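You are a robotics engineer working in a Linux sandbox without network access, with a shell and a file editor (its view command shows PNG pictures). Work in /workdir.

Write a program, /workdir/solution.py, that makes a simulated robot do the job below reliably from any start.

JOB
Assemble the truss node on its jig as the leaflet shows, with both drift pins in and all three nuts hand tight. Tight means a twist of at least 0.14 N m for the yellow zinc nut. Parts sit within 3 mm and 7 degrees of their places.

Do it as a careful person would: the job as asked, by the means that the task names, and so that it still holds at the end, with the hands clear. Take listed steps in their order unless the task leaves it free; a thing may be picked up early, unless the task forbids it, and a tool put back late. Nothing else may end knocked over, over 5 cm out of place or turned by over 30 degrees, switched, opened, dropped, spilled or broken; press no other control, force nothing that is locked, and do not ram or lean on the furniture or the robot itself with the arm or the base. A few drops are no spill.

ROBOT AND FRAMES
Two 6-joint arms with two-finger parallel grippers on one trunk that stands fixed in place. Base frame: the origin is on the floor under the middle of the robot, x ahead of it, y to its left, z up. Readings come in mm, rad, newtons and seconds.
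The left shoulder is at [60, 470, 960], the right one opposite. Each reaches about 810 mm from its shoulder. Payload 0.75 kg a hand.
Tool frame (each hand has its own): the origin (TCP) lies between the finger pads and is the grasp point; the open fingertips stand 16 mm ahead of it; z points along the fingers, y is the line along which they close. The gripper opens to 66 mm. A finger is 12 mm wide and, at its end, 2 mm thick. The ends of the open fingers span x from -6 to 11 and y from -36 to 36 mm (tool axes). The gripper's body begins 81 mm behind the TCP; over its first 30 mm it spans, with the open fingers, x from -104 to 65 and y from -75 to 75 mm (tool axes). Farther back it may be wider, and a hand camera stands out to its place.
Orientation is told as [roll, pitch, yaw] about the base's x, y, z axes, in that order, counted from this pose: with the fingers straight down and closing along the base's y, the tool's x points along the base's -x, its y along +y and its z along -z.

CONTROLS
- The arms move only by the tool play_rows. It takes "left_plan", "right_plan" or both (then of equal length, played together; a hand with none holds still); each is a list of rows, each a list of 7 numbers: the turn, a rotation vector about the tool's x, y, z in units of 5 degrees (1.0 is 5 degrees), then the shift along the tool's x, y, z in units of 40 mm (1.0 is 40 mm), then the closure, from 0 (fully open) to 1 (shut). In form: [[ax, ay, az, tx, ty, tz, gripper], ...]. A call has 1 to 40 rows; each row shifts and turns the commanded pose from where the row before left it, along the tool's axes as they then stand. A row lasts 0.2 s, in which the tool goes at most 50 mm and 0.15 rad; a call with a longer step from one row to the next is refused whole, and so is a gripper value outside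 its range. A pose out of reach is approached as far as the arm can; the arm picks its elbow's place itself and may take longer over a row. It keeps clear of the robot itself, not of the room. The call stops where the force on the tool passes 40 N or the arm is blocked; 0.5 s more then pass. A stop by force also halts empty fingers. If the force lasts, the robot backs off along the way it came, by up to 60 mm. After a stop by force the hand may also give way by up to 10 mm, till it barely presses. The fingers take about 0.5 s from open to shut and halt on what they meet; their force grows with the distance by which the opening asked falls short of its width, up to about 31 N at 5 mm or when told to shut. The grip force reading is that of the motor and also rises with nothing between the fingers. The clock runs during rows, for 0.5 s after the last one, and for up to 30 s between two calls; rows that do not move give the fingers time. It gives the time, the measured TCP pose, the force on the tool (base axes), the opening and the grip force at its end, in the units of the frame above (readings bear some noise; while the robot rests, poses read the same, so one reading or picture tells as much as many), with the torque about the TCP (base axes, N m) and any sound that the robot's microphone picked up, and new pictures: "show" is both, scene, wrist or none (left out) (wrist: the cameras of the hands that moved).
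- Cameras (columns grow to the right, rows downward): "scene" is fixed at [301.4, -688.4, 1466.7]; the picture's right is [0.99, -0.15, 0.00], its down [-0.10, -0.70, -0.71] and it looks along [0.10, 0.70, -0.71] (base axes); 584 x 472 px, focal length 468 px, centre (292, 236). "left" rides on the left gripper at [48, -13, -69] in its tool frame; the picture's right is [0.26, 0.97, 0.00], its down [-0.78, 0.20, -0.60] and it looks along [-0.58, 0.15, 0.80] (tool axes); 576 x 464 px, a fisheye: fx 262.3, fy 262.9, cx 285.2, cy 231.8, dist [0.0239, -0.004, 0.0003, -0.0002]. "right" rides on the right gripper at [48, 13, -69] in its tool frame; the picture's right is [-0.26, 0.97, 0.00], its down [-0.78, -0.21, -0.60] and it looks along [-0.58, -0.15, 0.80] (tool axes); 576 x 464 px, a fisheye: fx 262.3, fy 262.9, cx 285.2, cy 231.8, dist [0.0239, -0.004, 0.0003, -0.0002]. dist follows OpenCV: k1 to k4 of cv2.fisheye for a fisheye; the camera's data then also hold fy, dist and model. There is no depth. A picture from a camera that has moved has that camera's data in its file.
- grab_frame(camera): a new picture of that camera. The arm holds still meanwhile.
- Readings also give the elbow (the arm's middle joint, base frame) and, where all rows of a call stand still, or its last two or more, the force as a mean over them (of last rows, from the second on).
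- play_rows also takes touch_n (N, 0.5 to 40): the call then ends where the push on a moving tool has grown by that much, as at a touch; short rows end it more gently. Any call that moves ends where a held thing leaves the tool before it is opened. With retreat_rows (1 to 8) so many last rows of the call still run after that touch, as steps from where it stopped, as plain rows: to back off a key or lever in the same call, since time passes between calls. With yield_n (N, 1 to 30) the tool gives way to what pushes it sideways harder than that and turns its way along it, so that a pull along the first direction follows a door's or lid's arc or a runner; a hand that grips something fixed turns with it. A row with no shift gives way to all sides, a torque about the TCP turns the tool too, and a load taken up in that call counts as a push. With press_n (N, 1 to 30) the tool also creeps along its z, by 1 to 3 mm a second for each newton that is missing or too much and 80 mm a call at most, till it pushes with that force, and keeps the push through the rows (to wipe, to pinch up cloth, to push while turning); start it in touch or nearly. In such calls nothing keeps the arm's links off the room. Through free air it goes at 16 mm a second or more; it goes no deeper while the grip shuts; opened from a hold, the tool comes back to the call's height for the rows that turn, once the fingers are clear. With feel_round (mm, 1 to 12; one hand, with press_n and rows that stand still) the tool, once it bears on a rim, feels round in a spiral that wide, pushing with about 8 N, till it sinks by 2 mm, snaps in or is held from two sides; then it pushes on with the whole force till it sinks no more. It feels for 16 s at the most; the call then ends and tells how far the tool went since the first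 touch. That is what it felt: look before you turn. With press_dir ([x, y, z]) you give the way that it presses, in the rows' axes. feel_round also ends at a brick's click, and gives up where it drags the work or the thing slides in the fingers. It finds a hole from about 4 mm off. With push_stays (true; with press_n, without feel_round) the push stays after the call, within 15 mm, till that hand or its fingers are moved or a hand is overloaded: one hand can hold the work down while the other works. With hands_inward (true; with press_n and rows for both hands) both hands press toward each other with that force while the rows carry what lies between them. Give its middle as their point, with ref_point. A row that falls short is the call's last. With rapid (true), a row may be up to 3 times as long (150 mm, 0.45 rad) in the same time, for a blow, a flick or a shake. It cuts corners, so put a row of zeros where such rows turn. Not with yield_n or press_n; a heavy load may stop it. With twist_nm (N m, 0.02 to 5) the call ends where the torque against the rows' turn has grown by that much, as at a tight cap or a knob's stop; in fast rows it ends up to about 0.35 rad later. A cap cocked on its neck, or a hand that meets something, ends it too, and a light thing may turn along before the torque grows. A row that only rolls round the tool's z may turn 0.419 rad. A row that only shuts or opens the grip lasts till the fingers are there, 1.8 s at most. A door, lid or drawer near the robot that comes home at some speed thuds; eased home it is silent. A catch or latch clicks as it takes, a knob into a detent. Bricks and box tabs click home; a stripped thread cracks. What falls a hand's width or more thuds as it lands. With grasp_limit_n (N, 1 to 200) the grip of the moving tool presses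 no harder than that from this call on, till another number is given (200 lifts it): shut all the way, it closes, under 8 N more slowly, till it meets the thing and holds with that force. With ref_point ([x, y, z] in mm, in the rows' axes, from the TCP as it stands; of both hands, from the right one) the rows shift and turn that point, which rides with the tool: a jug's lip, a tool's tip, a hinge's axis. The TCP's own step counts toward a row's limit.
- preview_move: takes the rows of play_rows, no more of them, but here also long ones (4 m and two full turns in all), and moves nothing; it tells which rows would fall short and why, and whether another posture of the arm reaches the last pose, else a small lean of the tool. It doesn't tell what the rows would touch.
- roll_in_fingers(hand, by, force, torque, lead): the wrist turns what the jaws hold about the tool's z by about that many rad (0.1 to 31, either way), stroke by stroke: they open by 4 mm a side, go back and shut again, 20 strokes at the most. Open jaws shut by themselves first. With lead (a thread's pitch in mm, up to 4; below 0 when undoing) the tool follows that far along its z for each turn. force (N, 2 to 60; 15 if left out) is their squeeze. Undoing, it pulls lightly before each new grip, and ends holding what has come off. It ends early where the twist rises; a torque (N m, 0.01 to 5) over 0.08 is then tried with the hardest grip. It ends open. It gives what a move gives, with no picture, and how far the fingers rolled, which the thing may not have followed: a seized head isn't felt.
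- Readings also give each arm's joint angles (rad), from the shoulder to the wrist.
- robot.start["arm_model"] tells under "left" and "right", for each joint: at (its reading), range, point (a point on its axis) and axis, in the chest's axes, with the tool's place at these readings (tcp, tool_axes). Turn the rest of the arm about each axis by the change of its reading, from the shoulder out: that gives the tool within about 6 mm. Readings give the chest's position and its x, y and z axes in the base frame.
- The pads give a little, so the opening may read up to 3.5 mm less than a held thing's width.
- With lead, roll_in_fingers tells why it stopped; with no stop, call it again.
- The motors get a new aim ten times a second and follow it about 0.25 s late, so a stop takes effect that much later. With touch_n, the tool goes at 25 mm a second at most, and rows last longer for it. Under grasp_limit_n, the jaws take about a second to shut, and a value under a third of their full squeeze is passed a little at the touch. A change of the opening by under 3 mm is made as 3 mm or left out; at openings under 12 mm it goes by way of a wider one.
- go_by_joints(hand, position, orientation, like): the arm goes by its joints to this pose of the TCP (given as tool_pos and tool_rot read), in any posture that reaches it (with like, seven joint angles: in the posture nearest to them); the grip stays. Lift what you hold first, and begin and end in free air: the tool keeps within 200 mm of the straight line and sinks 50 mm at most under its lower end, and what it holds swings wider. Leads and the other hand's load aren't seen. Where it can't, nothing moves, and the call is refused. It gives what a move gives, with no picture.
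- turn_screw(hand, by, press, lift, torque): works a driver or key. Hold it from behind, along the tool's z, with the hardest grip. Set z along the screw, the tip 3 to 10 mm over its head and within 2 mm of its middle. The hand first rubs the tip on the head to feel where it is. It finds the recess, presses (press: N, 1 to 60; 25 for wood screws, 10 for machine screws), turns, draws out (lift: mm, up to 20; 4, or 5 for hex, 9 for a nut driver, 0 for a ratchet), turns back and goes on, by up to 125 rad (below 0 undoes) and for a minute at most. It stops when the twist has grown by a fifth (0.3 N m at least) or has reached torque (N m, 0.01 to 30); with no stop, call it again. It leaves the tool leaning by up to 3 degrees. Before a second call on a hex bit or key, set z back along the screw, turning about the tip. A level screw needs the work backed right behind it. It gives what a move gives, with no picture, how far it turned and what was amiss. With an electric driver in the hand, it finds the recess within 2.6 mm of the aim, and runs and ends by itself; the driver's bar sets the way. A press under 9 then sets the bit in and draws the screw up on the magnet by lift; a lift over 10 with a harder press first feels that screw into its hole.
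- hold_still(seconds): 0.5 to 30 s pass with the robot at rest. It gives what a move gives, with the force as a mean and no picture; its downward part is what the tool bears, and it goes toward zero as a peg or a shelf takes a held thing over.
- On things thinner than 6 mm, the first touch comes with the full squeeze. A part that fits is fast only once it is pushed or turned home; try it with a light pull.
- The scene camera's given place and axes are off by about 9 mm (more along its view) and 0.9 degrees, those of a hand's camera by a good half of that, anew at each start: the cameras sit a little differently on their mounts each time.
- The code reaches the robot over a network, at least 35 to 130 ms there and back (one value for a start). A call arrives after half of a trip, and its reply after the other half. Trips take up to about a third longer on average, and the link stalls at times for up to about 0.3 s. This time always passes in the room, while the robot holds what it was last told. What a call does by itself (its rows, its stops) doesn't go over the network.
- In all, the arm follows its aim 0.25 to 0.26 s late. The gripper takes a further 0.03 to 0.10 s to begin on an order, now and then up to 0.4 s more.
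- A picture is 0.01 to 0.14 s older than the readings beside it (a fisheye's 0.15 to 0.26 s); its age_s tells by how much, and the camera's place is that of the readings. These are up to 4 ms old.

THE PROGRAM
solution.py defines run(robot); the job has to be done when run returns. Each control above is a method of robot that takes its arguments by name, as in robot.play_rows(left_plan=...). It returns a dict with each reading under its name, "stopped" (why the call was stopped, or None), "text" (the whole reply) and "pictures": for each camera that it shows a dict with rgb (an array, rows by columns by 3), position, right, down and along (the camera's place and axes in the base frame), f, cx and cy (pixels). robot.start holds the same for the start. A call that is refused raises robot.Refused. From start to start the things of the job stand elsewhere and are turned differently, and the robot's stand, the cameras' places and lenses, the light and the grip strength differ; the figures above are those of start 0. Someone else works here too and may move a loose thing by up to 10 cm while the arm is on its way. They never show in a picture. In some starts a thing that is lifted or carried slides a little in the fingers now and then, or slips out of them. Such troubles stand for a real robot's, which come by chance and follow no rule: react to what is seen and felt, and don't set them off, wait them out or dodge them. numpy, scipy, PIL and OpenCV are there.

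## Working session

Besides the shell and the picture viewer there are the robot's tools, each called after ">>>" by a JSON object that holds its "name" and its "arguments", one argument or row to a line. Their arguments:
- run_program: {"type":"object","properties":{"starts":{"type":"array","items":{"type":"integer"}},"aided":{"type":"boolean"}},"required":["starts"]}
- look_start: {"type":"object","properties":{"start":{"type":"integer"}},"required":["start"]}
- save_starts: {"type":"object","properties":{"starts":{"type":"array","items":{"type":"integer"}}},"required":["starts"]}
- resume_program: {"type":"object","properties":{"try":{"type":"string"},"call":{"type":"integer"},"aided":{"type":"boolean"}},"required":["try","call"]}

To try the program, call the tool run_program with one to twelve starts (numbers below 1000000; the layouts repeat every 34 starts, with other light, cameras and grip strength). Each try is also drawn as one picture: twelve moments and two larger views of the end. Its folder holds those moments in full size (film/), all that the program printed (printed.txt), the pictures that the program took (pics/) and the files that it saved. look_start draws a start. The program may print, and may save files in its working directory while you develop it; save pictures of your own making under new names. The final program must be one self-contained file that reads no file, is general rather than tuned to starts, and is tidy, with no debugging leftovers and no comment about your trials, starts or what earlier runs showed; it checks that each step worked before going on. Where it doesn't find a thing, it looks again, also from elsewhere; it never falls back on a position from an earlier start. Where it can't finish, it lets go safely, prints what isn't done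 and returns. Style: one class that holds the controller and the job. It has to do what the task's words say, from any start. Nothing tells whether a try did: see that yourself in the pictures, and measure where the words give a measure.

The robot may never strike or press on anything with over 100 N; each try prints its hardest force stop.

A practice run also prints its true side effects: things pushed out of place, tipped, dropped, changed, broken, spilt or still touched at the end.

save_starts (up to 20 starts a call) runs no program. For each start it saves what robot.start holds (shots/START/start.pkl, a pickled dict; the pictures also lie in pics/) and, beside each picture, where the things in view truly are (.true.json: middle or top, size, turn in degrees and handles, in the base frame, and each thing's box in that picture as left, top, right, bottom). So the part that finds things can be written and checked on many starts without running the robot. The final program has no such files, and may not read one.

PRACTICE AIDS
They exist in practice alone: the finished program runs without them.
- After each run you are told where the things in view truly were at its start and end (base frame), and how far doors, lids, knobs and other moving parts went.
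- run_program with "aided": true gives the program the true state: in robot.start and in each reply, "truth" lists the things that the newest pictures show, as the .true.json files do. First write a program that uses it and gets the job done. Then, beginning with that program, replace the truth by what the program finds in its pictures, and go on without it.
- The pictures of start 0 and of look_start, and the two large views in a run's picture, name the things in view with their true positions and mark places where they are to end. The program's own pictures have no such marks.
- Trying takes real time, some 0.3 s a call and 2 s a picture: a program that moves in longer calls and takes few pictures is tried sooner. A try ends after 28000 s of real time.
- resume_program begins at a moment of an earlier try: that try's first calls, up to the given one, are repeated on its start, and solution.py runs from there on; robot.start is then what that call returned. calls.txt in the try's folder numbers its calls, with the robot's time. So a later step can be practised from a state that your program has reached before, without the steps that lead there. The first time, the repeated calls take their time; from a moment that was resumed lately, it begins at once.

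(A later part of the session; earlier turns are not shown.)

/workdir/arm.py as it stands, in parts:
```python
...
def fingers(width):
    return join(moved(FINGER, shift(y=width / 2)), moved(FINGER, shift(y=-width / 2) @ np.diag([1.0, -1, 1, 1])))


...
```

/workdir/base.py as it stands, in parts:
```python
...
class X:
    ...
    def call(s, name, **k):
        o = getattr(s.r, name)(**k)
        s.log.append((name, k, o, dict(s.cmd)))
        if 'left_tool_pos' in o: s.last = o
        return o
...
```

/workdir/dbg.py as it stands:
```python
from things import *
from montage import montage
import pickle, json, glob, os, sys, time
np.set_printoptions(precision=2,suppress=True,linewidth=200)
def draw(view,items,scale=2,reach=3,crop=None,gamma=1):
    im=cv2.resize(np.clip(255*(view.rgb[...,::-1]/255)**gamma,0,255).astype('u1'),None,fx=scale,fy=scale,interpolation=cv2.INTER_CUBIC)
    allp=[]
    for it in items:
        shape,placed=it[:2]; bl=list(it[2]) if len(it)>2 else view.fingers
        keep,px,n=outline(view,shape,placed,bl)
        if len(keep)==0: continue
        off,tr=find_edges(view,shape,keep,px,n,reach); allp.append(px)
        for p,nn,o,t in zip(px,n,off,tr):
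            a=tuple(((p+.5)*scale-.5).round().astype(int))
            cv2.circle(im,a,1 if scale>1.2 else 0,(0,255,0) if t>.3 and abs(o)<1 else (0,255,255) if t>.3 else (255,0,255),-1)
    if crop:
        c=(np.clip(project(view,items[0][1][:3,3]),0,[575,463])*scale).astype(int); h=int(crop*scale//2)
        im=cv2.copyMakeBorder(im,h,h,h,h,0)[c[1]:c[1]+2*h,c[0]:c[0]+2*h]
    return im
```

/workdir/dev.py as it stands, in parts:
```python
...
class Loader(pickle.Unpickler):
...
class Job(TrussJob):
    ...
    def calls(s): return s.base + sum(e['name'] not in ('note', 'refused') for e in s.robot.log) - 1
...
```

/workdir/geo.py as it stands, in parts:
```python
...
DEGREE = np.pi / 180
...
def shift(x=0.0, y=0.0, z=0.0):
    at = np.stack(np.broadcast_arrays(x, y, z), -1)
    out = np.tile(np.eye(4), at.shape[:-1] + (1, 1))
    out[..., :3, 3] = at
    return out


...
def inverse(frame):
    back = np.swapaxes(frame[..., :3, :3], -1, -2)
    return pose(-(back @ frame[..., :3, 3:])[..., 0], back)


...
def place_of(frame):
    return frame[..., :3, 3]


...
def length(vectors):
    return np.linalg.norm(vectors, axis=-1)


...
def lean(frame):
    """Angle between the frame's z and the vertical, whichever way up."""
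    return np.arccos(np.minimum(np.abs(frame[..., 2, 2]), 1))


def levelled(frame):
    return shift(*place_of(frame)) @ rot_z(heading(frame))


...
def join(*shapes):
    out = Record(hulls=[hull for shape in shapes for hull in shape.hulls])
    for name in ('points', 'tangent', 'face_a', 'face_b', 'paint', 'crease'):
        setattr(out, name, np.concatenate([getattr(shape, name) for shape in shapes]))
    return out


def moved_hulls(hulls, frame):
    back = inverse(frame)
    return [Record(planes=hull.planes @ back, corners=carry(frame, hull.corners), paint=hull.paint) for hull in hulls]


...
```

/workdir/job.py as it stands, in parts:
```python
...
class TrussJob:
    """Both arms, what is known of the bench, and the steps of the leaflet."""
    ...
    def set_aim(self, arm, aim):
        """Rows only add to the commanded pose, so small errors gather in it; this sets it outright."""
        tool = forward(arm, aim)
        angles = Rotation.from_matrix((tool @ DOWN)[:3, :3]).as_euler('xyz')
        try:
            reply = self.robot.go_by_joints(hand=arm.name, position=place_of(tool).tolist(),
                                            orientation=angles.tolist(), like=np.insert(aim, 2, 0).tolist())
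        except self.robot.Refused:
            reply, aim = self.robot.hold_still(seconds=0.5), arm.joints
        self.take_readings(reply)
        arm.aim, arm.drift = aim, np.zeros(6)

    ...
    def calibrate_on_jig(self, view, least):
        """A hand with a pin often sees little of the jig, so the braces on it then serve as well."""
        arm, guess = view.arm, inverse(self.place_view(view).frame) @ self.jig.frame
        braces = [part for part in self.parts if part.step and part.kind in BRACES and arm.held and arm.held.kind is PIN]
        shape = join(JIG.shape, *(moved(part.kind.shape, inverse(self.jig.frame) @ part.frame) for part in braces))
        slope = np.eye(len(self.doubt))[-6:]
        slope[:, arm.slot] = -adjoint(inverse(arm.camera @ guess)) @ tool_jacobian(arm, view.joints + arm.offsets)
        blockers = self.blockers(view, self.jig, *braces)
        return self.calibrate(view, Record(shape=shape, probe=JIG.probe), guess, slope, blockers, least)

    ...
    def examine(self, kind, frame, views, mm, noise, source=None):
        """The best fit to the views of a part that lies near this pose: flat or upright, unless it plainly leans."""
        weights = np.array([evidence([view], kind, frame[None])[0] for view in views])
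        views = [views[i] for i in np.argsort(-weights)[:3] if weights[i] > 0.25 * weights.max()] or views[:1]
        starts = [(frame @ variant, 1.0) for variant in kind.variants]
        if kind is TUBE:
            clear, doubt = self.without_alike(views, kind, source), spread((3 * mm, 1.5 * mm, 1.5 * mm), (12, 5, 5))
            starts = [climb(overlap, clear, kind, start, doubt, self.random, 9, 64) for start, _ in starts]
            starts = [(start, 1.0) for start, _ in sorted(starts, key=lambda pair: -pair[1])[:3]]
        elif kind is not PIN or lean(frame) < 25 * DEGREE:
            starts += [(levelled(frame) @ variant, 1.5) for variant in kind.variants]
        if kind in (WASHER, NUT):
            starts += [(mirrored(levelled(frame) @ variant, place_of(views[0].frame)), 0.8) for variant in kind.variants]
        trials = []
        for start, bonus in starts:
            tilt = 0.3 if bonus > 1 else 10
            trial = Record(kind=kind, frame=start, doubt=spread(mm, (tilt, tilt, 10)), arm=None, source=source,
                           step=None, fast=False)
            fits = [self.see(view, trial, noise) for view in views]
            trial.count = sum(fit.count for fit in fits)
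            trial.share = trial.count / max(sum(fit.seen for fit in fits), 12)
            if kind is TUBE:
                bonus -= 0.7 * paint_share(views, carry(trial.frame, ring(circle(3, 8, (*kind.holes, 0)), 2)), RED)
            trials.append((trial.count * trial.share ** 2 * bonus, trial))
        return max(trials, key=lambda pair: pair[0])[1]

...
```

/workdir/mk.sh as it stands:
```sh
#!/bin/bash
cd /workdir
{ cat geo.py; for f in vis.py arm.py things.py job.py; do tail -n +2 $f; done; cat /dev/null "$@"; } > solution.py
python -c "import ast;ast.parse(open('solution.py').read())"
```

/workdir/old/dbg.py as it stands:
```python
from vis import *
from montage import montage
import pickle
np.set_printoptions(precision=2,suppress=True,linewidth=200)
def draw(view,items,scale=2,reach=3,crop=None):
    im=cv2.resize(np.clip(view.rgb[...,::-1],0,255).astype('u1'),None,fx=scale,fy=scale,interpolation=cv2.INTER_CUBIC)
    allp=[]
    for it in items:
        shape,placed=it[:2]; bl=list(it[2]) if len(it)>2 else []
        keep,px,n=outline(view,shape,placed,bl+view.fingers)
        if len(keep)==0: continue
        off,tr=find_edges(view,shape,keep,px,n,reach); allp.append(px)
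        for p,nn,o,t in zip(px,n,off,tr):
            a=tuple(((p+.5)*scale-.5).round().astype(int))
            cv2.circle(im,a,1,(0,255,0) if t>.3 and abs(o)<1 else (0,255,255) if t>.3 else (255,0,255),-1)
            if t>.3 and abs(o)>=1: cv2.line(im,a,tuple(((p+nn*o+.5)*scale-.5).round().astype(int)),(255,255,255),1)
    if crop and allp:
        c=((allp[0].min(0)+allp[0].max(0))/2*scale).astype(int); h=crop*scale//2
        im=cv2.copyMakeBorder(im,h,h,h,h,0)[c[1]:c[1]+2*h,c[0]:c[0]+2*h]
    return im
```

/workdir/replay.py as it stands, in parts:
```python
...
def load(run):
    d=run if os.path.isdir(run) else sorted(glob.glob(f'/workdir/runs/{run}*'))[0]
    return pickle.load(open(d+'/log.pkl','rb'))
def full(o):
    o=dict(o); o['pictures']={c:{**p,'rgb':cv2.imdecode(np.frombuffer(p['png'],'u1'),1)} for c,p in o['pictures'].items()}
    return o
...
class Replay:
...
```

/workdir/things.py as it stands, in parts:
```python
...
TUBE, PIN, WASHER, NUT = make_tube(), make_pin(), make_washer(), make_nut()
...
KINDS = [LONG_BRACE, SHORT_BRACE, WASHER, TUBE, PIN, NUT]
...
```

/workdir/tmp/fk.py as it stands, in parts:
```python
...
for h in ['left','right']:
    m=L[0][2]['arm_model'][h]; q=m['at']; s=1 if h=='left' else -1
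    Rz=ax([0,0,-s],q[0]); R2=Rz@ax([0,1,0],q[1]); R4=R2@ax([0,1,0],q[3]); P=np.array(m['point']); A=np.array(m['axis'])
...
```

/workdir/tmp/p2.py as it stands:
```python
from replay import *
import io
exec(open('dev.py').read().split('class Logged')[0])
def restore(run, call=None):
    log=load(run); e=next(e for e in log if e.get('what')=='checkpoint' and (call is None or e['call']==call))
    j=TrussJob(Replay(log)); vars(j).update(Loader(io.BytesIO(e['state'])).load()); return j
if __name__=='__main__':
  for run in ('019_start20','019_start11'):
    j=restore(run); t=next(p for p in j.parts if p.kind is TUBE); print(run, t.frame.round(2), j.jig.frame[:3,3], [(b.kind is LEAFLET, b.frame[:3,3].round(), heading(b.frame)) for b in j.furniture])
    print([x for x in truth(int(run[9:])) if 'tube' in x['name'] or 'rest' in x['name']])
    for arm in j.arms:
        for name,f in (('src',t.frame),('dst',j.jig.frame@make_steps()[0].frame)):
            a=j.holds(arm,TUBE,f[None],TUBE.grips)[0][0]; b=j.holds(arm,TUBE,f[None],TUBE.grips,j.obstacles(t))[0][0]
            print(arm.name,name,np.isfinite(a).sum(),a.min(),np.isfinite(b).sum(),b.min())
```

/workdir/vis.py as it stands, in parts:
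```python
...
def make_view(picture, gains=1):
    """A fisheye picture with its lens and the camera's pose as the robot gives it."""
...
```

```bash
cd /workdir && sed -i 's/if part.step and part.kind in BRACES and arm.held and arm.held.kind is PIN\]/if pinning and part.step and '"'brace'"' in part.step]/; s/^        braces = \[part for part in self.parts if pinning/        pinning = arm.held and arm.held.kind is PIN\n&/; s/if kind in (WASHER, NUT):/if kind is WASHER or kind is NUT:/' job.py && sed -i '/^BRACES = /d' things.py && cat > tmp/e1.py <<'EOF'
"""re-examines logged close views of lying nuts and washers"""
__import__('sys').path.append('tmp')
from p2 import *
KN={k.name:k for k in KINDS}
for run in sys.argv[1:]:
  for d in sorted(glob.glob(f'runs/{run}*')):
    log=load(d); calls=[e for e in log if e['name']!='note']; out=[]
    for e in log:
        w=e.get('what')
        if w=='checkpoint': cp=e
        if w=='jig': jg=e
        if w=='inspect' and not e.get('confirm') and e['kind'] in('nut','washer'):
            j=TrussJob(Replay(log)); vars(j).update(Loader(io.BytesIO(cp['state'])).load()); arm=j.arms[jg['arm']=='right']
            v=make_view(full(calls[e['view']]['o'])['pictures'][arm.name],arm.gains); arm.camera=jg['camera']; v.arm=arm; v.frame=jg['frame']; v.fingers=moved_hulls(fingers(66).hulls,inverse(arm.camera))
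            prior=place_of(e['frame'])-e['change']; k=KN[e['kind']]
            part=min((p for p in j.parts if p.kind is k and not p.arm),key=lambda p:length(place_of(p.frame)-prior),default=None)
            if part is None or length(place_of(part.frame)-prior)>6: part=Record(frame=shift(*prior)@shift(*-place_of(e['frame']))@e['frame'])
            t=j.examine(k,part.frame,[v],4,0.15,part); dd=length(place_of(t.frame)-place_of(e['frame']))
            out.append(f"v{e['view']} {e['kind'][0]} {e['share']:.2f}/{lean(e['frame'])/DEGREE:.0f}>{t.share:.2f}/{lean(t.frame)/DEGREE:.0f}"+(f' d{dd:.0f}' if dd>1 else ''))
    print(d[5:],' | '.join(out))
EOF
python tmp/e1.py 027 026
```

```text
Traceback (most recent call last):
  File "/workdir/tmp/e1.py", line 18, in <module>
    t=j.examine(k,part.frame,[v],4,0.15,part); dd=length(place_of(t.frame)-place_of(e['frame']))
  File "/workdir/job.py", line 340, in examine
    fits = [self.see(view, trial, noise) for view in views]
            ~~~~~~~~^^^^^^^^^^^^^^^^^^^^
  File "/workdir/job.py", line 316, in see
    fit = self.match(view, part.kind, guess, expected, self.blockers(view, part.source or part))
                                                       ~~~~~~~~~~~~~^^^^^^^^^^^^^^^^^^^^^^^^^^^
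  File "/workdir/job.py", line 222, in blockers
    hulls, held = view.fingers + moved_hulls(self.obstacles(*bodies), inverse(view.frame)), view.arm.held
                                             ~~~~~~~~~~~~~~^^^^^^^^^
  File "/workdir/job.py", line 218, in obstacles
    for hull in moved_hulls(body.kind.shape.hulls, body.frame)]
                            ^^^^^^^^^
AttributeError: 'NoneType' object has no attribute 'kind'
```

```bash
cd /workdir && sed -i "s/        if w=='checkpoint': cp=e/        if w=='checkpoint': cp=e if e['call'] else [x for x in log if x.get('what')=='checkpoint'][1 if '027' in d or int(run)>27 else 0]/" tmp/e1.py && python tmp/e1.py 027 026
```

```text
027_start0 v31 n 0.64/0>0.63/0 | v235 w 0.77/0>0.77/0 | v267 w 1.00/0>1.00/0 | v290 w 0.85/0>0.85/0 | v316 n 0.69/3>0.55/0 d1 | v442 n 0.86/0>0.85/0 | v531 n 0.81/0>0.81/0
027_start11 v225 w 0.69/0>0.69/0 | v246 w 0.77/0>0.77/0 | v274 w 0.72/0>0.72/0 | v294 w 0.68/0>0.68/0 | v323 w 0.68/0>0.68/0 | v354 w 0.63/6>0.65/7 | v359 w 0.67/0>0.66/0 | v400 n 0.86/0>0.86/0 | v484 n 1.00/0>1.00/0 | v571 n 0.79/0>0.79/0
027_start15 v301 w 0.72/0>0.72/0 | v327 w 0.70/0>0.70/0 | v354 w 0.80/0>0.80/0 | v380 n 0.63/0>0.62/0 | v510 n 0.91/0>0.91/0 | v732 n 0.78/0>0.78/0
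027_start20 v235 w 0.73/0>0.73/0 | v261 w 1.00/0>1.00/0 | v285 w 0.41/0>0.41/0 | v295 w 0.76/29>0.72/0 | v305 w 0.63/28>0.63/28 | v329 n 0.85/0>0.85/0 | v454 n 0.87/0>0.87/0 | v549 n 0.00/0>0.00/0 | v559 n 0.65/7>0.78/41 d1 | v629 n 0.14/0>0.17/21 | v638 n 0.66/88>0.66/88
026_start0 v31 n 0.68/0>0.68/0
026_start11 v225 w 0.69/0>0.69/0 | v247 w 0.65/0>0.65/0 | v277 w 0.70/0>0.70/0 | v297 w 0.72/0>0.72/0 | v324 w 0.70/0>0.70/0
026_start15 
026_start20 v214 w 0.77/0>0.77/0 | v233 w 0.62/0>0.62/0 | v262 w 0.55/28>0.67/32 d7 | v265 w 0.68/32>0.68/32
```

```bash
cd /workdir && python - <<'EOF'
s=open('job.py').read()
a="""        elif kind is not PIN or lean(frame) < 25 * DEGREE:
            starts += [(levelled(frame) @ variant, 1.5) for variant in kind.variants]
"""
b="""        elif kind is not PIN or lean(frame) < 25 * DEGREE:
            starts += [(levelled(frame) @ variant, 1.5 if lean(frame) < 20 * DEGREE else 1.1) for variant in kind.variants]
"""
assert a in s
open('job.py','w').write(s.replace(a,b))
EOF
python tmp/p1.py 019_start{0,20,11} 010_start{15,27,28} 2>&1 | cut -c1-420; ./mk.sh dev.py
```

```text
019_start0 [361. -20.] 16s clear:r2/10°(0,-150) l10/22°(-78,-29) r5/31° | l1/5° | l4/0°(0,30) r1/5° | r3/45° | r0/10° | r1/5° | r2/20° | r1/0° | r1/5° [r 1.9 10° 120] | r1/20° [l 1.2 0° 240] | r1/20° [r 1.0 0° 240]
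019_start20 [361. -20.] 14s l18/45°(-78,30) r2/21° | l1/5° | l4/0°(0,30) r1/0° | r3/60° | r0/20° | r1/5° | r2/20° | r1/0° | r1/5° [r 1.9 10° 120] | r1/20° [l 1.2 0° 240] | r1/0° [r 1.0 0° 240]
019_start11 [410. 132.] 72s l21/24°(-78,90) l7/5°(-78,70) l1/30° | l0/0° | l1/25° | r4/34°(0,-110) l1/60° | r0/30° | r5/10°(0,-110) l1/0° | r5/5°(0,-130) l2/5° | r2/30° | l1/0° [l 1.2 0° 240] | l3/35° [l 1.2 0° 240] | r2/30° [l 1.5 0° 240]
010_start15 [409. -67.] 7s l12/37°(-78,110) r3/21° | l15/5°(0,110) r12/40° | l4/10°(0,70) r1/10° | r2/61° | r0/20° | r1/5° | r1/15° | r1/0° | r1/5° [r 2.1 10° 120] | r1/20° [l 3.9 20° 60] | r1/0° [r 1.2 0° 240]
010_start27 [361.  78.] 87s l10/34°(-78,109) l1/30° | l0/0° | l1/30° | r4/30°(0,-109) l1/60° | r0/20° | r2/25° | r5/0°(0,-69) l1/0° | r1/10° | r2/25° [l 1.2 0° 240] | r4/5°(0,-69) l1/0° [l 1.2 0° 240] | r1/10° [l 2.1 10° 120]
010_start28 [ 355. -119.] 9s l4/16°(-78,130) r0/10° | l5/0°(0,150) r2/30° | l4/0°(0,110) r1/0° | r0/40° | r0/20° | r1/0° | r1/0° | r1/0° | r1/10° [r 1.2 0° 240] | r2/30° [r 1.2 0° 240] | r11/3° [r 1.2 0° 240]
```

>>> {"name": "run_program", "arguments": {
  "starts": [49,54,61,62,60,65,63,41]
}}

```text
start 49: the program ran to its end; ended at 1631 s after 747 calls; force stops 2, the hardest at 40 N; side effects: none; picture: runs/028_start49/film.png
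truly, at the start (base frame, mm): long flat brace middle [471.0, 292.0, 765.0], turned -80.0 degrees; short flat brace middle [555.0, 307.0, 765.0], turned -80.0 degrees; tube strut middle [708.0, 439.0, 757.0], turned 28.0 degrees; drift pin middle [595.0, -355.0, 792.0], turned -90.0 degrees; drift pin middle [595.0, -435.0, 792.0], turned -90.0 degrees; large washer middle [510.0, -337.0, 759.0], turned -90.0 degrees; large washer middle [510.0, -395.0, 759.0], turned -90.0 degrees; large washer middle [510.0, -453.0, 759.0], turned -90.0 degrees; yellow zinc nut middle [553.0, -148.0, 757.0], turned 145.0 degrees; yellow zinc nut middle [532.0, -536.0, 745.0], turned -14.0 degrees; yellow zinc nut middle [332.0, -269.0, 745.0], turned 105.0 degrees; brace rest middle [555.0, 307.0, 750.0], turned -80.0 degrees; fixings holder middle [513.0, -395.0, 760.0], turned -90.0 degrees
truly, at the end (base frame, mm): long flat brace middle [523.0, 43.0, 780.0], turned -135.0 degrees; short flat brace middle [513.0, -172.0, 780.0], turned 135.0 degrees; tube strut middle [545.0, -69.0, 780.0], turned 90.0 degrees; drift pin middle [569.0, 90.0, 795.0], turned 43.0 degrees; drift pin middle [548.0, -208.0, 794.0], turned -60.0 degrees; large washer middle [486.0, -70.0, 785.0], turned 22.0 degrees; large washer middle [477.0, -2.0, 785.0], turned -115.0 degrees; large washer middle [478.0, -137.0, 785.0], turned -114.0 degrees; yellow zinc nut middle [485.0, -70.0, 792.0], turned 147.0 degrees; yellow zinc nut middle [477.0, -137.0, 792.0], turned 44.0 degrees; yellow zinc nut middle [477.0, -3.0, 792.0], turned -153.0 degrees; fixings holder middle [513.0, -395.0, 760.0], turned -90.0 degrees; brace rest middle [555.0, 307.0, 750.0], turned -80.0 degrees
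the left washer didn't go on
the right arm was stopped in row 3 (right hand): the force on the tool passed its limit at 40 N (the readings are from after the stop); the commanded pose is now the measured one
twist 0.45
twist 0.3
twist 0.46
The truss node is assembled.

start 54: the program ran to its end; ended at 1383 s after 623 calls; force stops 0; side effects: none; picture: runs/028_start54/film.png
truly, at the start (base frame, mm): long flat brace middle [327.0, 325.0, 765.0], turned -92.0 degrees; short flat brace middle [411.0, 322.0, 765.0], turned -92.0 degrees; tube strut middle [743.0, 314.0, 757.0], turned 106.0 degrees; drift pin middle [569.0, -337.0, 792.0], turned -97.0 degrees; drift pin middle [560.0, -416.0, 792.0], turned -97.0 degrees; large washer middle [487.0, -309.0, 759.0], turned -97.0 degrees; large washer middle [480.0, -367.0, 759.0], turned -97.0 degrees; large washer middle [474.0, -424.0, 759.0], turned -97.0 degrees; yellow zinc nut middle [618.0, -179.0, 745.0], turned 59.0 degrees; yellow zinc nut middle [496.0, -229.0, 745.0], turned 179.0 degrees; yellow zinc nut middle [370.0, -408.0, 755.0], turned 47.0 degrees; brace rest middle [411.0, 322.0, 750.0], turned -92.0 degrees; fixings holder middle [483.0, -367.0, 760.0], turned -97.0 degrees
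truly, at the end (base frame, mm): long flat brace middle [474.0, 94.0, 780.0], turned 45.0 degrees; short flat brace middle [462.0, -122.0, 780.0], turned 135.0 degrees; tube strut middle [496.0, -19.0, 780.0], turned -90.0 degrees; drift pin middle [520.0, 140.0, 795.0], turned 31.0 degrees; drift pin middle [498.0, -158.0, 795.0], turned -72.0 degrees; large washer middle [436.0, -20.0, 785.0], turned -113.0 degrees; large washer middle [428.0, -87.0, 785.0], turned 90.0 degrees; large washer middle [427.0, 48.0, 785.0], turned -99.0 degrees; yellow zinc nut middle [427.0, 47.0, 792.0], turned 95.0 degrees; yellow zinc nut middle [435.0, -20.0, 792.0], turned -150.0 degrees; yellow zinc nut middle [427.0, -87.0, 792.0], turned 76.0 degrees; brace rest middle [411.0, 322.0, 750.0], turned -92.0 degrees; fixings holder middle [483.0, -367.0, 760.0], turned -97.0 degrees
the tube strut isn't where it was
the right arm was stopped in row 18 (right hand): the held thing left the tool; the commanded pose is now the measured one
the left washer didn't go on
twist 0.4
twist 0.43
twist 0.4
The truss node is assembled.

start 61: the program ran to its end; ended at 992 s after 535 calls; force stops 0; side effects: none; picture: runs/028_start61/film.png
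truly, at the start (base frame, mm): long flat brace middle [436.0, 438.0, 765.0], turned -88.0 degrees; short flat brace middle [521.0, 441.0, 765.0], turned -88.0 degrees; tube strut middle [696.0, 399.0, 759.0], turned 119.0 degrees; drift pin middle [528.0, -205.0, 792.0], turned -94.0 degrees; drift pin middle [522.0, -285.0, 792.0], turned -94.0 degrees; large washer middle [445.0, -181.0, 759.0], turned -94.0 degrees; large washer middle [440.0, -239.0, 759.0], turned -94.0 degrees; large washer middle [436.0, -296.0, 759.0], turned -94.0 degrees; yellow zinc nut middle [321.0, -114.0, 750.0], turned -86.0 degrees; yellow zinc nut middle [638.0, -270.0, 745.0], turned 177.0 degrees; yellow zinc nut middle [500.0, -379.0, 745.0], turned -127.0 degrees; fixings holder middle [443.0, -239.0, 760.0], turned -94.0 degrees
truly, at the end (base frame, mm): long flat brace middle [473.0, 193.0, 780.0], turned 45.0 degrees; short flat brace middle [465.0, -22.0, 780.0], turned 137.0 degrees; tube strut middle [495.0, 80.0, 780.0], turned -90.0 degrees; drift pin middle [460.0, -64.0, 758.0], turned 31.0 degrees; drift pin middle [519.0, 239.0, 794.0], turned 119.0 degrees; large washer middle [445.0, -181.0, 759.0], turned -94.0 degrees; large washer middle [440.0, -239.0, 759.0], turned -94.0 degrees; large washer middle [436.0, -296.0, 759.0], turned -94.0 degrees; yellow zinc nut middle [321.0, -114.0, 750.0], turned -86.0 degrees; yellow zinc nut middle [638.0, -270.0, 745.0], turned 177.0 degrees; brace rest middle [521.0, 441.0, 750.0], turned -88.0 degrees; fixings holder middle [443.0, -239.0, 760.0], turned -94.0 degrees
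the drift pin isn't where it was
the fingers missed the drift pin
the fingers missed the drift pin
the fingers missed the drift pin
the fingers missed the drift pin
the fingers missed the drift pin
the fingers missed the drift pin
the fingers missed the drift pin
the fingers missed the drift pin
the drift pin isn't where it was
the drift pin isn't where it was
the drift pin isn't where it was
no way was found to handle the drift pin
the drift pin isn't where it was
the fingers missed the drift pin
the fingers missed the drift pin
the fingers missed the drift pin
the fingers missed the drift pin
the drift pin isn't where it was
the fingers missed the drift pin
the fingers missed the drift pin
the fingers missed the drift pin
the fingers missed the drift pin
the fingers missed the drift pin
the fingers missed the drift pin
the fingers missed the drift pin
the fingers missed the drift pin
the fingers missed the drift pin
the fingers missed the drift pin
the fingers missed the drift pin
the fingers missed the drift pin
the fingers missed the drift pin
Not done: right drift pin, middle washer, left washer, right washer, middle nut, left nut, right nut

start 62: the program ran to its end; ended at 1375 s after 613 calls; force stops 0; side effects: none; picture: runs/028_start62/film.png
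truly, at the start (base frame, mm): long flat brace middle [407.0, 247.0, 765.0], turned -90.0 degrees; short flat brace middle [492.0, 247.0, 765.0], turned -90.0 degrees; tube strut middle [513.0, 98.0, 757.0], turned 84.0 degrees; drift pin middle [618.0, -430.0, 792.0], turned -110.0 degrees; drift pin middle [591.0, -505.0, 792.0], turned -110.0 degrees; large washer middle [544.0, -385.0, 759.0], turned -110.0 degrees; large washer middle [524.0, -439.0, 759.0], turned -110.0 degrees; large washer middle [505.0, -494.0, 759.0], turned -110.0 degrees; yellow zinc nut middle [658.0, -172.0, 745.0], turned 51.0 degrees; yellow zinc nut middle [645.0, -287.0, 745.0], turned 14.0 degrees; yellow zinc nut middle [313.0, -206.0, 749.0], turned 74.0 degrees; fixings holder middle [527.0, -440.0, 760.0], turned -110.0 degrees; brace rest middle [492.0, 247.0, 750.0], turned -90.0 degrees
truly, at the end (base frame, mm): long flat brace middle [474.0, -6.0, 780.0], turned -135.0 degrees; short flat brace middle [462.0, -222.0, 780.0], turned 135.0 degrees; tube strut middle [495.0, -120.0, 780.0], turned -91.0 degrees; drift pin middle [520.0, 40.0, 795.0], turned -30.0 degrees; drift pin middle [497.0, -258.0, 795.0], turned -79.0 degrees; large washer middle [435.0, -119.0, 785.0], turned -115.0 degrees; large washer middle [428.0, -52.0, 785.0], turned -118.0 degrees; large washer middle [428.0, -186.0, 785.0], turned -128.0 degrees; yellow zinc nut middle [427.0, -53.0, 792.0], turned 87.0 degrees; yellow zinc nut middle [435.0, -120.0, 792.0], turned 12.0 degrees; yellow zinc nut middle [427.0, -187.0, 792.0], turned -54.0 degrees; fixings holder middle [527.0, -440.0, 760.0], turned -110.0 degrees; brace rest middle [492.0, 247.0, 750.0], turned -90.0 degrees
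twist 0.4
twist 0.42
the fingers missed the nut
the fingers missed the nut
the fingers missed the nut
the fingers missed the nut
twist 0.43
The truss node is assembled.

start 60: the program ran to its end; ended at 1785 s after 822 calls; force stops 0; side effects: none; picture: runs/028_start60/film.png
truly, at the start (base frame, mm): long flat brace middle [356.0, 351.0, 765.0], turned -96.0 degrees; short flat brace middle [440.0, 342.0, 765.0], turned -96.0 degrees; tube strut middle [525.0, 387.0, 765.0], turned 176.0 degrees; drift pin middle [464.0, -284.0, 792.0], turned -81.0 degrees; drift pin middle [477.0, -363.0, 792.0], turned -81.0 degrees; large washer middle [377.0, -280.0, 759.0], turned -81.0 degrees; large washer middle [387.0, -337.0, 759.0], turned -81.0 degrees; large washer middle [396.0, -394.0, 759.0], turned -81.0 degrees; yellow zinc nut middle [570.0, -477.0, 745.0], turned 174.0 degrees; yellow zinc nut middle [517.0, -107.0, 757.0], turned 106.0 degrees; yellow zinc nut middle [672.0, -171.0, 745.0], turned 89.0 degrees; fixings holder middle [389.0, -337.0, 760.0], turned -81.0 degrees; brace rest middle [440.0, 342.0, 750.0], turned -96.0 degrees
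truly, at the end (base frame, mm): long flat brace middle [474.0, 93.0, 780.0], turned -135.0 degrees; short flat brace middle [463.0, -122.0, 780.0], turned 135.0 degrees; tube strut middle [495.0, -19.0, 780.0], turned -90.0 degrees; drift pin middle [519.0, 140.0, 795.0], turned 35.0 degrees; drift pin middle [498.0, -158.0, 794.0], turned -44.0 degrees; large washer middle [436.0, -20.0, 785.0], turned -113.0 degrees; large washer middle [427.0, 48.0, 785.0], turned -99.0 degrees; large washer middle [428.0, -87.0, 785.0], turned -112.0 degrees; yellow zinc nut middle [427.0, 47.0, 792.0], turned -134.0 degrees; yellow zinc nut middle [435.0, -20.0, 792.0], turned 89.0 degrees; yellow zinc nut middle [427.0, -87.0, 792.0], turned -125.0 degrees; fixings holder middle [390.0, -336.0, 760.0], turned -80.0 degrees; brace rest middle [440.0, 342.0, 750.0], turned -96.0 degrees
the fingers missed the tube strut
the fingers missed the tube strut
the fingers missed the tube strut
the fingers missed the tube strut
the fingers missed the tube strut
the fingers missed the tube strut
the fingers missed the tube strut
the fingers missed the tube strut
the fingers missed the tube strut
the fingers missed the tube strut
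the fingers missed the tube strut
the fingers missed the tube strut
the fingers missed the tube strut
the fingers missed the tube strut
the fingers missed the tube strut
the fingers missed the tube strut
the middle nut didn't go on
the right arm was stopped in row 5 (right hand): the held thing left the tool; the commanded pose is now the measured one
twist 0.05
twist 0.52
twist 0.45
twist 0.46
The truss node is assembled.

start 65: the program ran to its end; ended at 246 s after 162 calls; force stops 0; side effects: none; picture: runs/028_start65/film.png
truly, at the start (base frame, mm): long flat brace middle [360.0, 355.0, 765.0], turned -88.0 degrees; short flat brace middle [445.0, 359.0, 765.0], turned -88.0 degrees; tube strut middle [555.0, 459.0, 765.0], turned 174.0 degrees; drift pin middle [665.0, -217.0, 792.0], turned -79.0 degrees; drift pin middle [680.0, -296.0, 792.0], turned -79.0 degrees; large washer middle [578.0, -215.0, 759.0], turned -79.0 degrees; large washer middle [589.0, -272.0, 759.0], turned -79.0 degrees; large washer middle [600.0, -329.0, 759.0], turned -79.0 degrees; yellow zinc nut middle [379.0, -224.0, 745.0], turned -164.0 degrees; yellow zinc nut middle [524.0, 42.0, 757.0], turned -172.0 degrees; yellow zinc nut middle [555.0, -433.0, 745.0], turned -76.0 degrees; fixings holder middle [591.0, -272.0, 760.0], turned -79.0 degrees; brace rest middle [445.0, 359.0, 750.0], turned -88.0 degrees
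truly, at the end (base frame, mm): long flat brace middle [360.0, 355.0, 765.0], turned -88.0 degrees; short flat brace middle [445.0, 359.0, 765.0], turned -88.0 degrees; tube strut middle [555.0, 459.0, 765.0], turned 174.0 degrees; drift pin middle [665.0, -217.0, 792.0], turned -79.0 degrees; drift pin middle [680.0, -296.0, 792.0], turned -79.0 degrees; large washer middle [578.0, -215.0, 759.0], turned -79.0 degrees; large washer middle [589.0, -272.0, 759.0], turned -79.0 degrees; large washer middle [600.0, -329.0, 759.0], turned -79.0 degrees; yellow zinc nut middle [379.0, -224.0, 745.0], turned -164.0 degrees; yellow zinc nut middle [524.0, 42.0, 757.0], turned -172.0 degrees; yellow zinc nut middle [555.0, -433.0, 745.0], turned -76.0 degrees; brace rest middle [445.0, 359.0, 750.0], turned -88.0 degrees; fixings holder middle [591.0, -272.0, 760.0], turned -79.0 degrees
no way was found to handle the nut
no way was found to handle the nut
no way was found to handle the nut
no way was found to handle the nut
no way was found to handle the nut
no way was found to handle the nut
no way was found to handle the nut
no way was found to handle the nut
no way was found to handle the nut
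no way was found to handle the nut
no way was found to handle the nut
no way was found to handle the nut
no way was found to handle the nut
no way was found to handle the nut
no way was found to handle the nut
no way was found to handle the nut
no way was found to handle the nut
no way was found to handle the nut
no way was found to handle the nut
no way was found to handle the nut
Not done: tube strut, long brace, short brace, left drift pin, right drift pin, middle washer, left washer, right washer, middle nut, left nut, right nut

start 63: the program ran to its end; ended at 244 s after 144 calls; force stops 0; side effects: none; picture: runs/028_start63/film.png
truly, at the start (base frame, mm): long flat brace middle [470.0, 423.0, 765.0], turned -109.0 degrees; short flat brace middle [551.0, 395.0, 765.0], turned -109.0 degrees; tube strut middle [604.0, 227.0, 757.0], turned -142.0 degrees; drift pin middle [578.0, -235.0, 792.0], turned -90.0 degrees; drift pin middle [578.0, -315.0, 792.0], turned -90.0 degrees; large washer middle [493.0, -216.0, 759.0], turned -90.0 degrees; large washer middle [493.0, -274.0, 759.0], turned -90.0 degrees; large washer middle [493.0, -332.0, 759.0], turned -90.0 degrees; yellow zinc nut middle [584.0, 15.0, 757.0], turned 38.0 degrees; yellow zinc nut middle [657.0, -129.0, 745.0], turned -1.0 degrees; yellow zinc nut middle [447.0, -128.0, 757.0], turned 121.0 degrees; fixings holder middle [496.0, -274.0, 760.0], turned -90.0 degrees
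truly, at the end (base frame, mm): long flat brace middle [470.0, 423.0, 765.0], turned -109.0 degrees; short flat brace middle [551.0, 395.0, 765.0], turned -109.0 degrees; tube strut middle [604.0, 227.0, 757.0], turned -142.0 degrees; drift pin middle [578.0, -235.0, 792.0], turned -90.0 degrees; drift pin middle [578.0, -315.0, 792.0], turned -90.0 degrees; large washer middle [493.0, -216.0, 759.0], turned -90.0 degrees; large washer middle [493.0, -274.0, 759.0], turned -90.0 degrees; large washer middle [493.0, -332.0, 759.0], turned -90.0 degrees; yellow zinc nut middle [584.0, 15.0, 757.0], turned 38.0 degrees; yellow zinc nut middle [657.0, -129.0, 745.0], turned -1.0 degrees; yellow zinc nut middle [447.0, -128.0, 757.0], turned 121.0 degrees; brace rest middle [551.0, 395.0, 750.0], turned -109.0 degrees; fixings holder middle [496.0, -274.0, 760.0], turned -90.0 degrees
no way was found to handle the nut
no way was found to handle the nut
no way was found to handle the nut
no way was found to handle the nut
no way was found to handle the nut
no way was found to handle the nut
no way was found to handle the nut
no way was found to handle the nut
no way was found to handle the nut
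no way was found to handle the nut
no way was found to handle the nut
no way was found to handle the nut
no way was found to handle the nut
no way was found to handle the nut
no way was found to handle the nut
no way was found to handle the nut
no way was found to handle the nut
no way was found to handle the nut
no way was found to handle the nut
no way was found to handle the nut
Not done: tube strut, long brace, short brace, left drift pin, right drift pin, middle washer, left washer, right washer, middle nut, left nut, right nut

start 41: the program ran to its end; ended at 1437 s after 625 calls; force stops 0; side effects: none; picture: runs/028_start41/film.png
truly, at the start (base frame, mm): long flat brace middle [414.0, 317.0, 765.0], turned -72.0 degrees; short flat brace middle [495.0, 343.0, 765.0], turned -72.0 degrees; tube strut middle [300.0, 235.0, 757.0], turned 3.0 degrees; drift pin middle [537.0, -270.0, 792.0], turned -82.0 degrees; drift pin middle [548.0, -349.0, 792.0], turned -82.0 degrees; large washer middle [451.0, -264.0, 759.0], turned -82.0 degrees; large washer middle [459.0, -321.0, 759.0], turned -82.0 degrees; large washer middle [467.0, -379.0, 759.0], turned -82.0 degrees; yellow zinc nut middle [537.0, -42.0, 757.0], turned 58.0 degrees; yellow zinc nut middle [483.0, -474.0, 745.0], turned 106.0 degrees; yellow zinc nut middle [356.0, -264.0, 755.0], turned -64.0 degrees; brace rest middle [495.0, 343.0, 750.0], turned -72.0 degrees; fixings holder middle [461.0, -321.0, 760.0], turned -82.0 degrees
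truly, at the end (base frame, mm): long flat brace middle [473.0, 93.0, 780.0], turned 45.0 degrees; short flat brace middle [463.0, -122.0, 780.0], turned 135.0 degrees; tube strut middle [495.0, -19.0, 780.0], turned -90.0 degrees; drift pin middle [519.0, 139.0, 795.0], turned -129.0 degrees; drift pin middle [499.0, -157.0, 795.0], turned -69.0 degrees; large washer middle [436.0, -20.0, 785.0], turned -99.0 degrees; large washer middle [428.0, 48.0, 785.0], turned 112.0 degrees; large washer middle [428.0, -86.0, 785.0], turned -113.0 degrees; yellow zinc nut middle [435.0, -20.0, 792.0], turned 71.0 degrees; yellow zinc nut middle [427.0, -87.0, 792.0], turned 158.0 degrees; yellow zinc nut middle [427.0, 47.0, 792.0], turned 29.0 degrees; brace rest middle [495.0, 343.0, 750.0], turned -72.0 degrees; fixings holder middle [461.0, -321.0, 760.0], turned -82.0 degrees
the left washer didn't go on
twist 0.31
twist 0.34
twist 0.35
The truss node is assembled.
```

```bash
cd /workdir; for s in 63 65; do python show.py 028_start$s 0 45 -q | grep -vE "jig v|parts" | head -8 | cut -c1-170| sed 's/  */ /g'; done; for s in 60; do python show.py 028_start$s 0 62 -v | grep -vE "jig v|parts|travel|set_aim" | head -24 | cut -c1-170| sed 's/  */ /g'; done
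```

```text
== tube strut call 0 index 0
 plan nut held False left cost 9.01 -> None [ -0. 150. 56.9] toolz [ 0.62 -0.17 -0.77] took 0.4
 inspect nut v33 share 0.64 n 42 change [-0.57 0.51 0.63] at [586.81 13.93 757.07] onjig [223.55 -14.31 16.99] yaw -52.3 lean 0.0
 noplan {'kind': 'nut'}
 mishap {}
== tube strut call 34 index 34
 noplan {'kind': 'nut'}
 mishap {}
== tube strut call 0 index 0
== tube strut call 0 index 0
 plan tube strut held False left cost 6.37 -> None [-78. -10. 16.85] toolz [-0.02 -0.17 -0.98] took 7.1
 inspect tube strut v33 share 0.76 n 95 change [ 0.34 0.64 -0.15] at [526.37 382.3 764.47] onjig [165.39 407.66 24.55] yaw -94.2 lean 0.4
 plan tube strut held False left cost 6.38 -> None [-78. -10. 16.85] toolz [-0.02 -0.18 -0.98] took 4.1
34 play_rows go/follow/follow/play 4 t 79.9 left [523.7, 373.2, 794.2] w 66.0 F [1.1, 0.1, 2.0] 
 go pick miss [-0.37 0.82 -0.08] turn [-0.06 -0.08 -0.17] z 792.9
35 play_rows go/follow/follow/play 4 t 81.2 left [523.2, 373.2, 783.2] w 43.9 F [-6.9, 0.8, 1.5] 
 go settle miss [-1.07 0.89 -1.08] turn [ 0.39 0.13 -0.15] z 782.9
36 play_rows go/follow/follow/play 3 t 82.4 left [525.2, 372.6, 787.8] w 43.9 F [6.5, -0.8, -3.1] 
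 go settle miss [1.19 0.19 3.56] turn [-0.51 -0.02 0.14] z 782.9
37 play_rows go/follow/follow/play 3 t 83.6 left [524.6, 371.3, 788.1] w 43.9 F [-1.9, 1.5, 2.5] 
 go settle miss [ 0.63 -1.1 3.83] turn [-0.46 -0.04 0.16] z 782.9
38 play_rows go/follow/follow/play 3 t 84.8 left [523.2, 372.6, 782.7] w 43.9 F [-5.5, 0.5, 1.0] 
 go settle miss [-1.03 0.22 -1.59] turn [ 0.15 -0.12 -0.26] z 782.9
39 play_rows go/follow/follow/play 6 t 86.6 left [525.7, 371.6, 771.9] w 43.9 F [-4.2, 0.9, 1.9] 
 go pick miss [ 1.53 -0.74 -0.33] turn [-0.03 0.07 0.09] z 770.9
40 play_rows attempt/pick/set_fingers/play 2 t 88.3 left [525.8, 371.5, 771.7] w 33.3 F [-5.3, 1.5, 4.0] 
41 play_rows go/follow/follow/play 7 t 90.3 left [529.3, 370.3, 810.8] w 33.3 F [1.2, -0.2, -8.0] 
 go lift miss [ 3.76 -1.29 4.03] turn [-0.39 0.06 0.09] z 805.4
 held tube strut v42 share 0.38 n 46 change [ 0.06 -0.08 -0.04] [1.33 0.15 0.07] w 33.3
 plan tube strut held True left cost 6.23 -> None [-78. -10. 16.85] toolz [0. 0. 1.] took 2.7
 held tube strut v45 share 0.16 n 20 change [ 0.73 0.09 -0.28] [ 0.54 -0.06 -0.17] w 33.3
46 play_rows go/follow/follow/play 5 t 102.3 left [288.3, -44.1, 769.9] w 33.3 F [-0.2, -1.7, -2.0] 
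 go place miss [ 0.74 0.83 -0.39] turn [ 0.13 -0.09 0.04] z 768.8
```

```bash
cd /workdir && python show.py 028_start60 47 90 -v | grep -vE "jig v|parts|travel|set_aim|go/follow" | head -22 | cut -c1-170| sed 's/  */ /g'; python show.py 028_start60 -q | grep -E "inspect tube" | cut -c1-170| sed 's/  */ /g' | tail -4;  python show.py 028_start60 -q | grep -E "inspect tube" | awk '{print $4}' | head -4 | tr -d v > tmp/ix; python views.py 028_start60 33 42 $(sed -n 2,3p tmp/ix) -c=4 -s=0.7
```

```text
 go place miss [ 1.23 -0.49 2.61] turn [ 0.15 -0.04 0.04] z 761.3
 go place miss [ 1.34 -0.59 2.52] turn [-0.03 -0.26 0.07] z 761.3
49 play_rows place/let_go/set_fingers/play 2 t 106.1 left [287.8, -42.8, 761.5] w 43.4 F [0.5, -1.5, 1.2] 
 go let_go miss [-0.31 2.07 1.92] turn [-0.07 0.03 0.03] z 805.0
51 play_rows place/let_go/set_fingers/play 2 t 109.5 left [287.6, -41.0, 809.4] w 66.0 F [2.2, -2.5, -3.5] 
== tube strut call 51 index 51
 plan tube strut held False right cost 3.72 -> tube strut [135. -0. 40.] toolz [ 0.27 -0.45 -0.85] took 2.2
 inspect tube strut v56 share 0.80 n 153 change [-0.07 -2.92 0.15] at [278.6 -35.87 757.05] onjig [-78.04 -12.92 17. ] yaw -75.0 lean 6.8
 plan tube strut held False right cost 4.29 -> tube strut [135. 0. 40.] toolz [ 0.37 -0.43 -0.83] took 2.0
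 go pick miss [-0.3 2.32 8.33] turn [-1.24 -0.46 -0.42] z 782.9
 go settle miss [-0.9 0.99 15.85] turn [-1.25 -0.45 -0.94] z 772.9
 go settle miss [-1.65 -0.55 16.46] turn [-1.48 -0.06 -1.69] z 772.9
 go settle miss [-1.56 -0.69 17.62] turn [-1.55 0.08 -2.22] z 772.9
 go settle miss [-2.51 -2.3 19.74] turn [-1.87 0.71 -3.71] z 772.9
 go pick miss [-2.78 -3.3 33.07] turn [-2.02 1.08 -5.45] z 760.9
 go pick miss [-2.99 -3.73 33.93] turn [-2.13 0.95 -5.76] z 759.4
64 play_rows attempt/pick/set_fingers/play 2 t 137.8 right [273.5, -40.9, 787.8] w 0.0 F [0.9, 2.7, 0.3] 
 mishap {}
65 play_rows recover/recover/set_fingers/play 2 t 138.9 right [273.5, -41.0, 787.7] w 9.9 F [0.9, 2.9, -0.2] 
 go lift miss [ 7.27 9.7 44.78] turn [-2.05 -0.06 -4.25] z 828.0
== tube strut call 66 index 66
 plan tube strut held False right cost 4.05 -> tube strut [135. 0. 40.] toolz [ 0.37 -0.43 -0.83] took 2.5
 inspect tube strut v251 share 0.66 n 145 change [ 0.04 -0.02 -0.13] at [278.48 -35.91 757.18] onjig [-78.09 -12.91 17.17] yaw -75.0 lean 7.2
 inspect tube strut v264 share 0.67 n 144 change [12.38 3.21 0.06] at [290.85 -32.7 757.24] onjig [-65.75 -9.57 17.23] yaw -76.3 lean 37.6
 inspect tube strut v284 share 0.78 n 160 change [1.55 0.21 0.89] at [ 278.92 -152.82 757.77] onjig [ -76.45 -129.78 17.74] yaw -74.5 lean 37.9
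 inspect tube strut v309 share 0.42 n 77 change [-0.38 1.03 0.16] at [491.22 -24.24 780.16] onjig [134.61 1.03 40.15] yaw -0.1 lean 0.4
```

View /workdir/tmp/o.png

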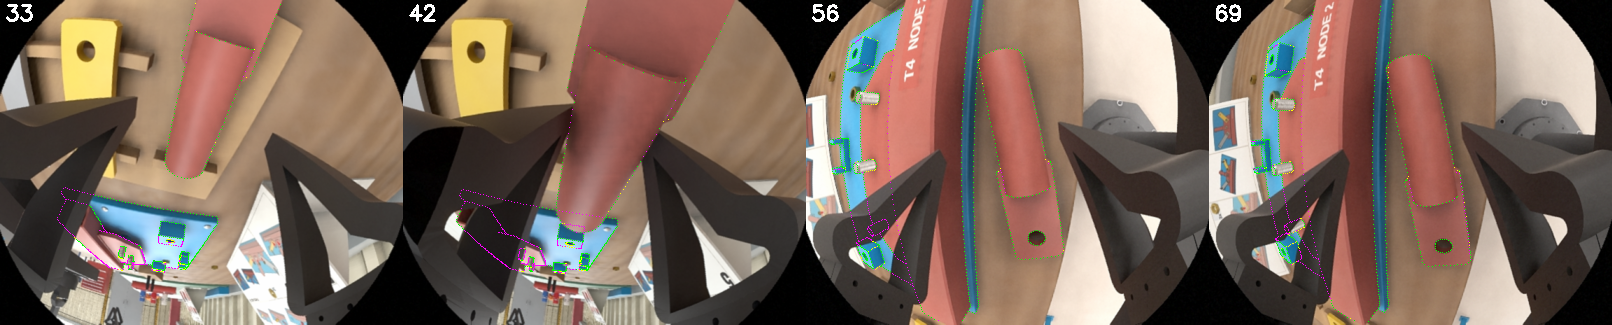

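```bash
cd /workdir && python - <<'EOF'
from replay import *
log=load('028_start60'); calls=[e for e in log if e['name']!='note']
for i in (55,57,62): o=calls[i]['o']; print(i,o['text'][:420].replace('\n',' | '),o['right_joint angles'],o['right_elbow'],o['left_tool_pos'],o['left_elbow'])
print([ (j['range']) for j in calls[0]['o']['arm_model']['right']['joints']] if 'joints' in calls[0]['o']['arm_model']['right'] else calls[0]['o']['arm_model']['right'].keys())
import collections,re
C=collections.Counter()
for d in sorted(glob.glob('runs/02[678]*')):
    for e in load(d):
        if e['name'] in('play_rows','go_by_joints'):
            t=e['o']['text'].split('\n')[0]; t=re.sub(r'[-\d.]+','N',t)[:150]; C[(t)]+=1
for k,v in C.most_common(14): print(v,k)
EOF
```

```text
55 t: 122.8 | left_tool_pos: [327.9, 451.5, 953.0] | left_tool_rot: [-0.006, 0.014, 0.056] | left_contact_force: [3.1, -0.4, -1.1] | left_ft_torque: [0.06, 0.03, 0.01] | left_width: 66.0 | left_gripper_force: 0.0 | left_joint angles: [0.065, -0.218, 0.0, 2.175, 0.007, 1.199, 0.117] | left_elbow: [53.1, 469.9, 1265.9] | right_tool_pos: [277.4, -32.9, 800.4] | right_tool_rot: [-0.192, 0.461, 1.728] | right_contact_force: [-2.7, -7.4, 0.7] | righ [1.26, 0.894, 0.0, 1.11, -0.379, 1.478, -0.412] [143.1, -211.8, 1101.9] [327.9, 451.5, 953.0] [53.1, 469.9, 1265.9]
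57 t: 126.8 | left_tool_pos: [327.5, 451.6, 952.9] | left_tool_rot: [-0.006, 0.014, 0.056] | left_contact_force: [3.2, -0.3, -0.5] | left_ft_torque: [0.0, 0.03, -0.01] | left_width: 66.0 | left_gripper_force: 0.0 | left_joint angles: [0.065, -0.218, 0.0, 2.176, 0.007, 1.199, 0.117] | left_elbow: [53.1, 469.9, 1265.9] | right_tool_pos: [276.2, -34.9, 786.3] | right_tool_rot: [-0.299, 0.445, 1.67] | right_contact_force: [0.6, 3.5, -1.0] | right_ [1.286, 0.885, 0.0, 1.192, -0.449, 1.389, -0.297] [136.0, -211.1, 1104.1] [327.5, 451.6, 952.9] [53.1, 469.9, 1265.9]
62 t: 133.4 | left_tool_pos: [327.0, 451.5, 952.9] | left_tool_rot: [-0.006, 0.014, 0.058] | left_contact_force: [2.2, 0.1, 0.6] | left_ft_torque: [0.0, 0.02, 0.03] | left_width: 66.0 | left_gripper_force: 0.1 | left_joint angles: [0.065, -0.22, 0.0, 2.178, 0.007, 1.199, 0.117] | left_elbow: [53.1, 469.9, 1265.9] | right_tool_pos: [273.7, -40.3, 788.5] | right_tool_rot: [-0.246, 0.496, 1.756] | right_contact_force: [1.4, 3.5, 1.2] | right_ft_t [1.286, 0.885, 0.0, 1.192, -0.445, 1.421, -0.384] [136.0, -211.1, 1104.1] [327.0, 451.5, 952.9] [53.1, 469.9, 1265.9]
dict_keys(['at', 'range', 'point', 'axis', 'slides', 'tcp', 'tool_axes'])
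6662 t: N
```

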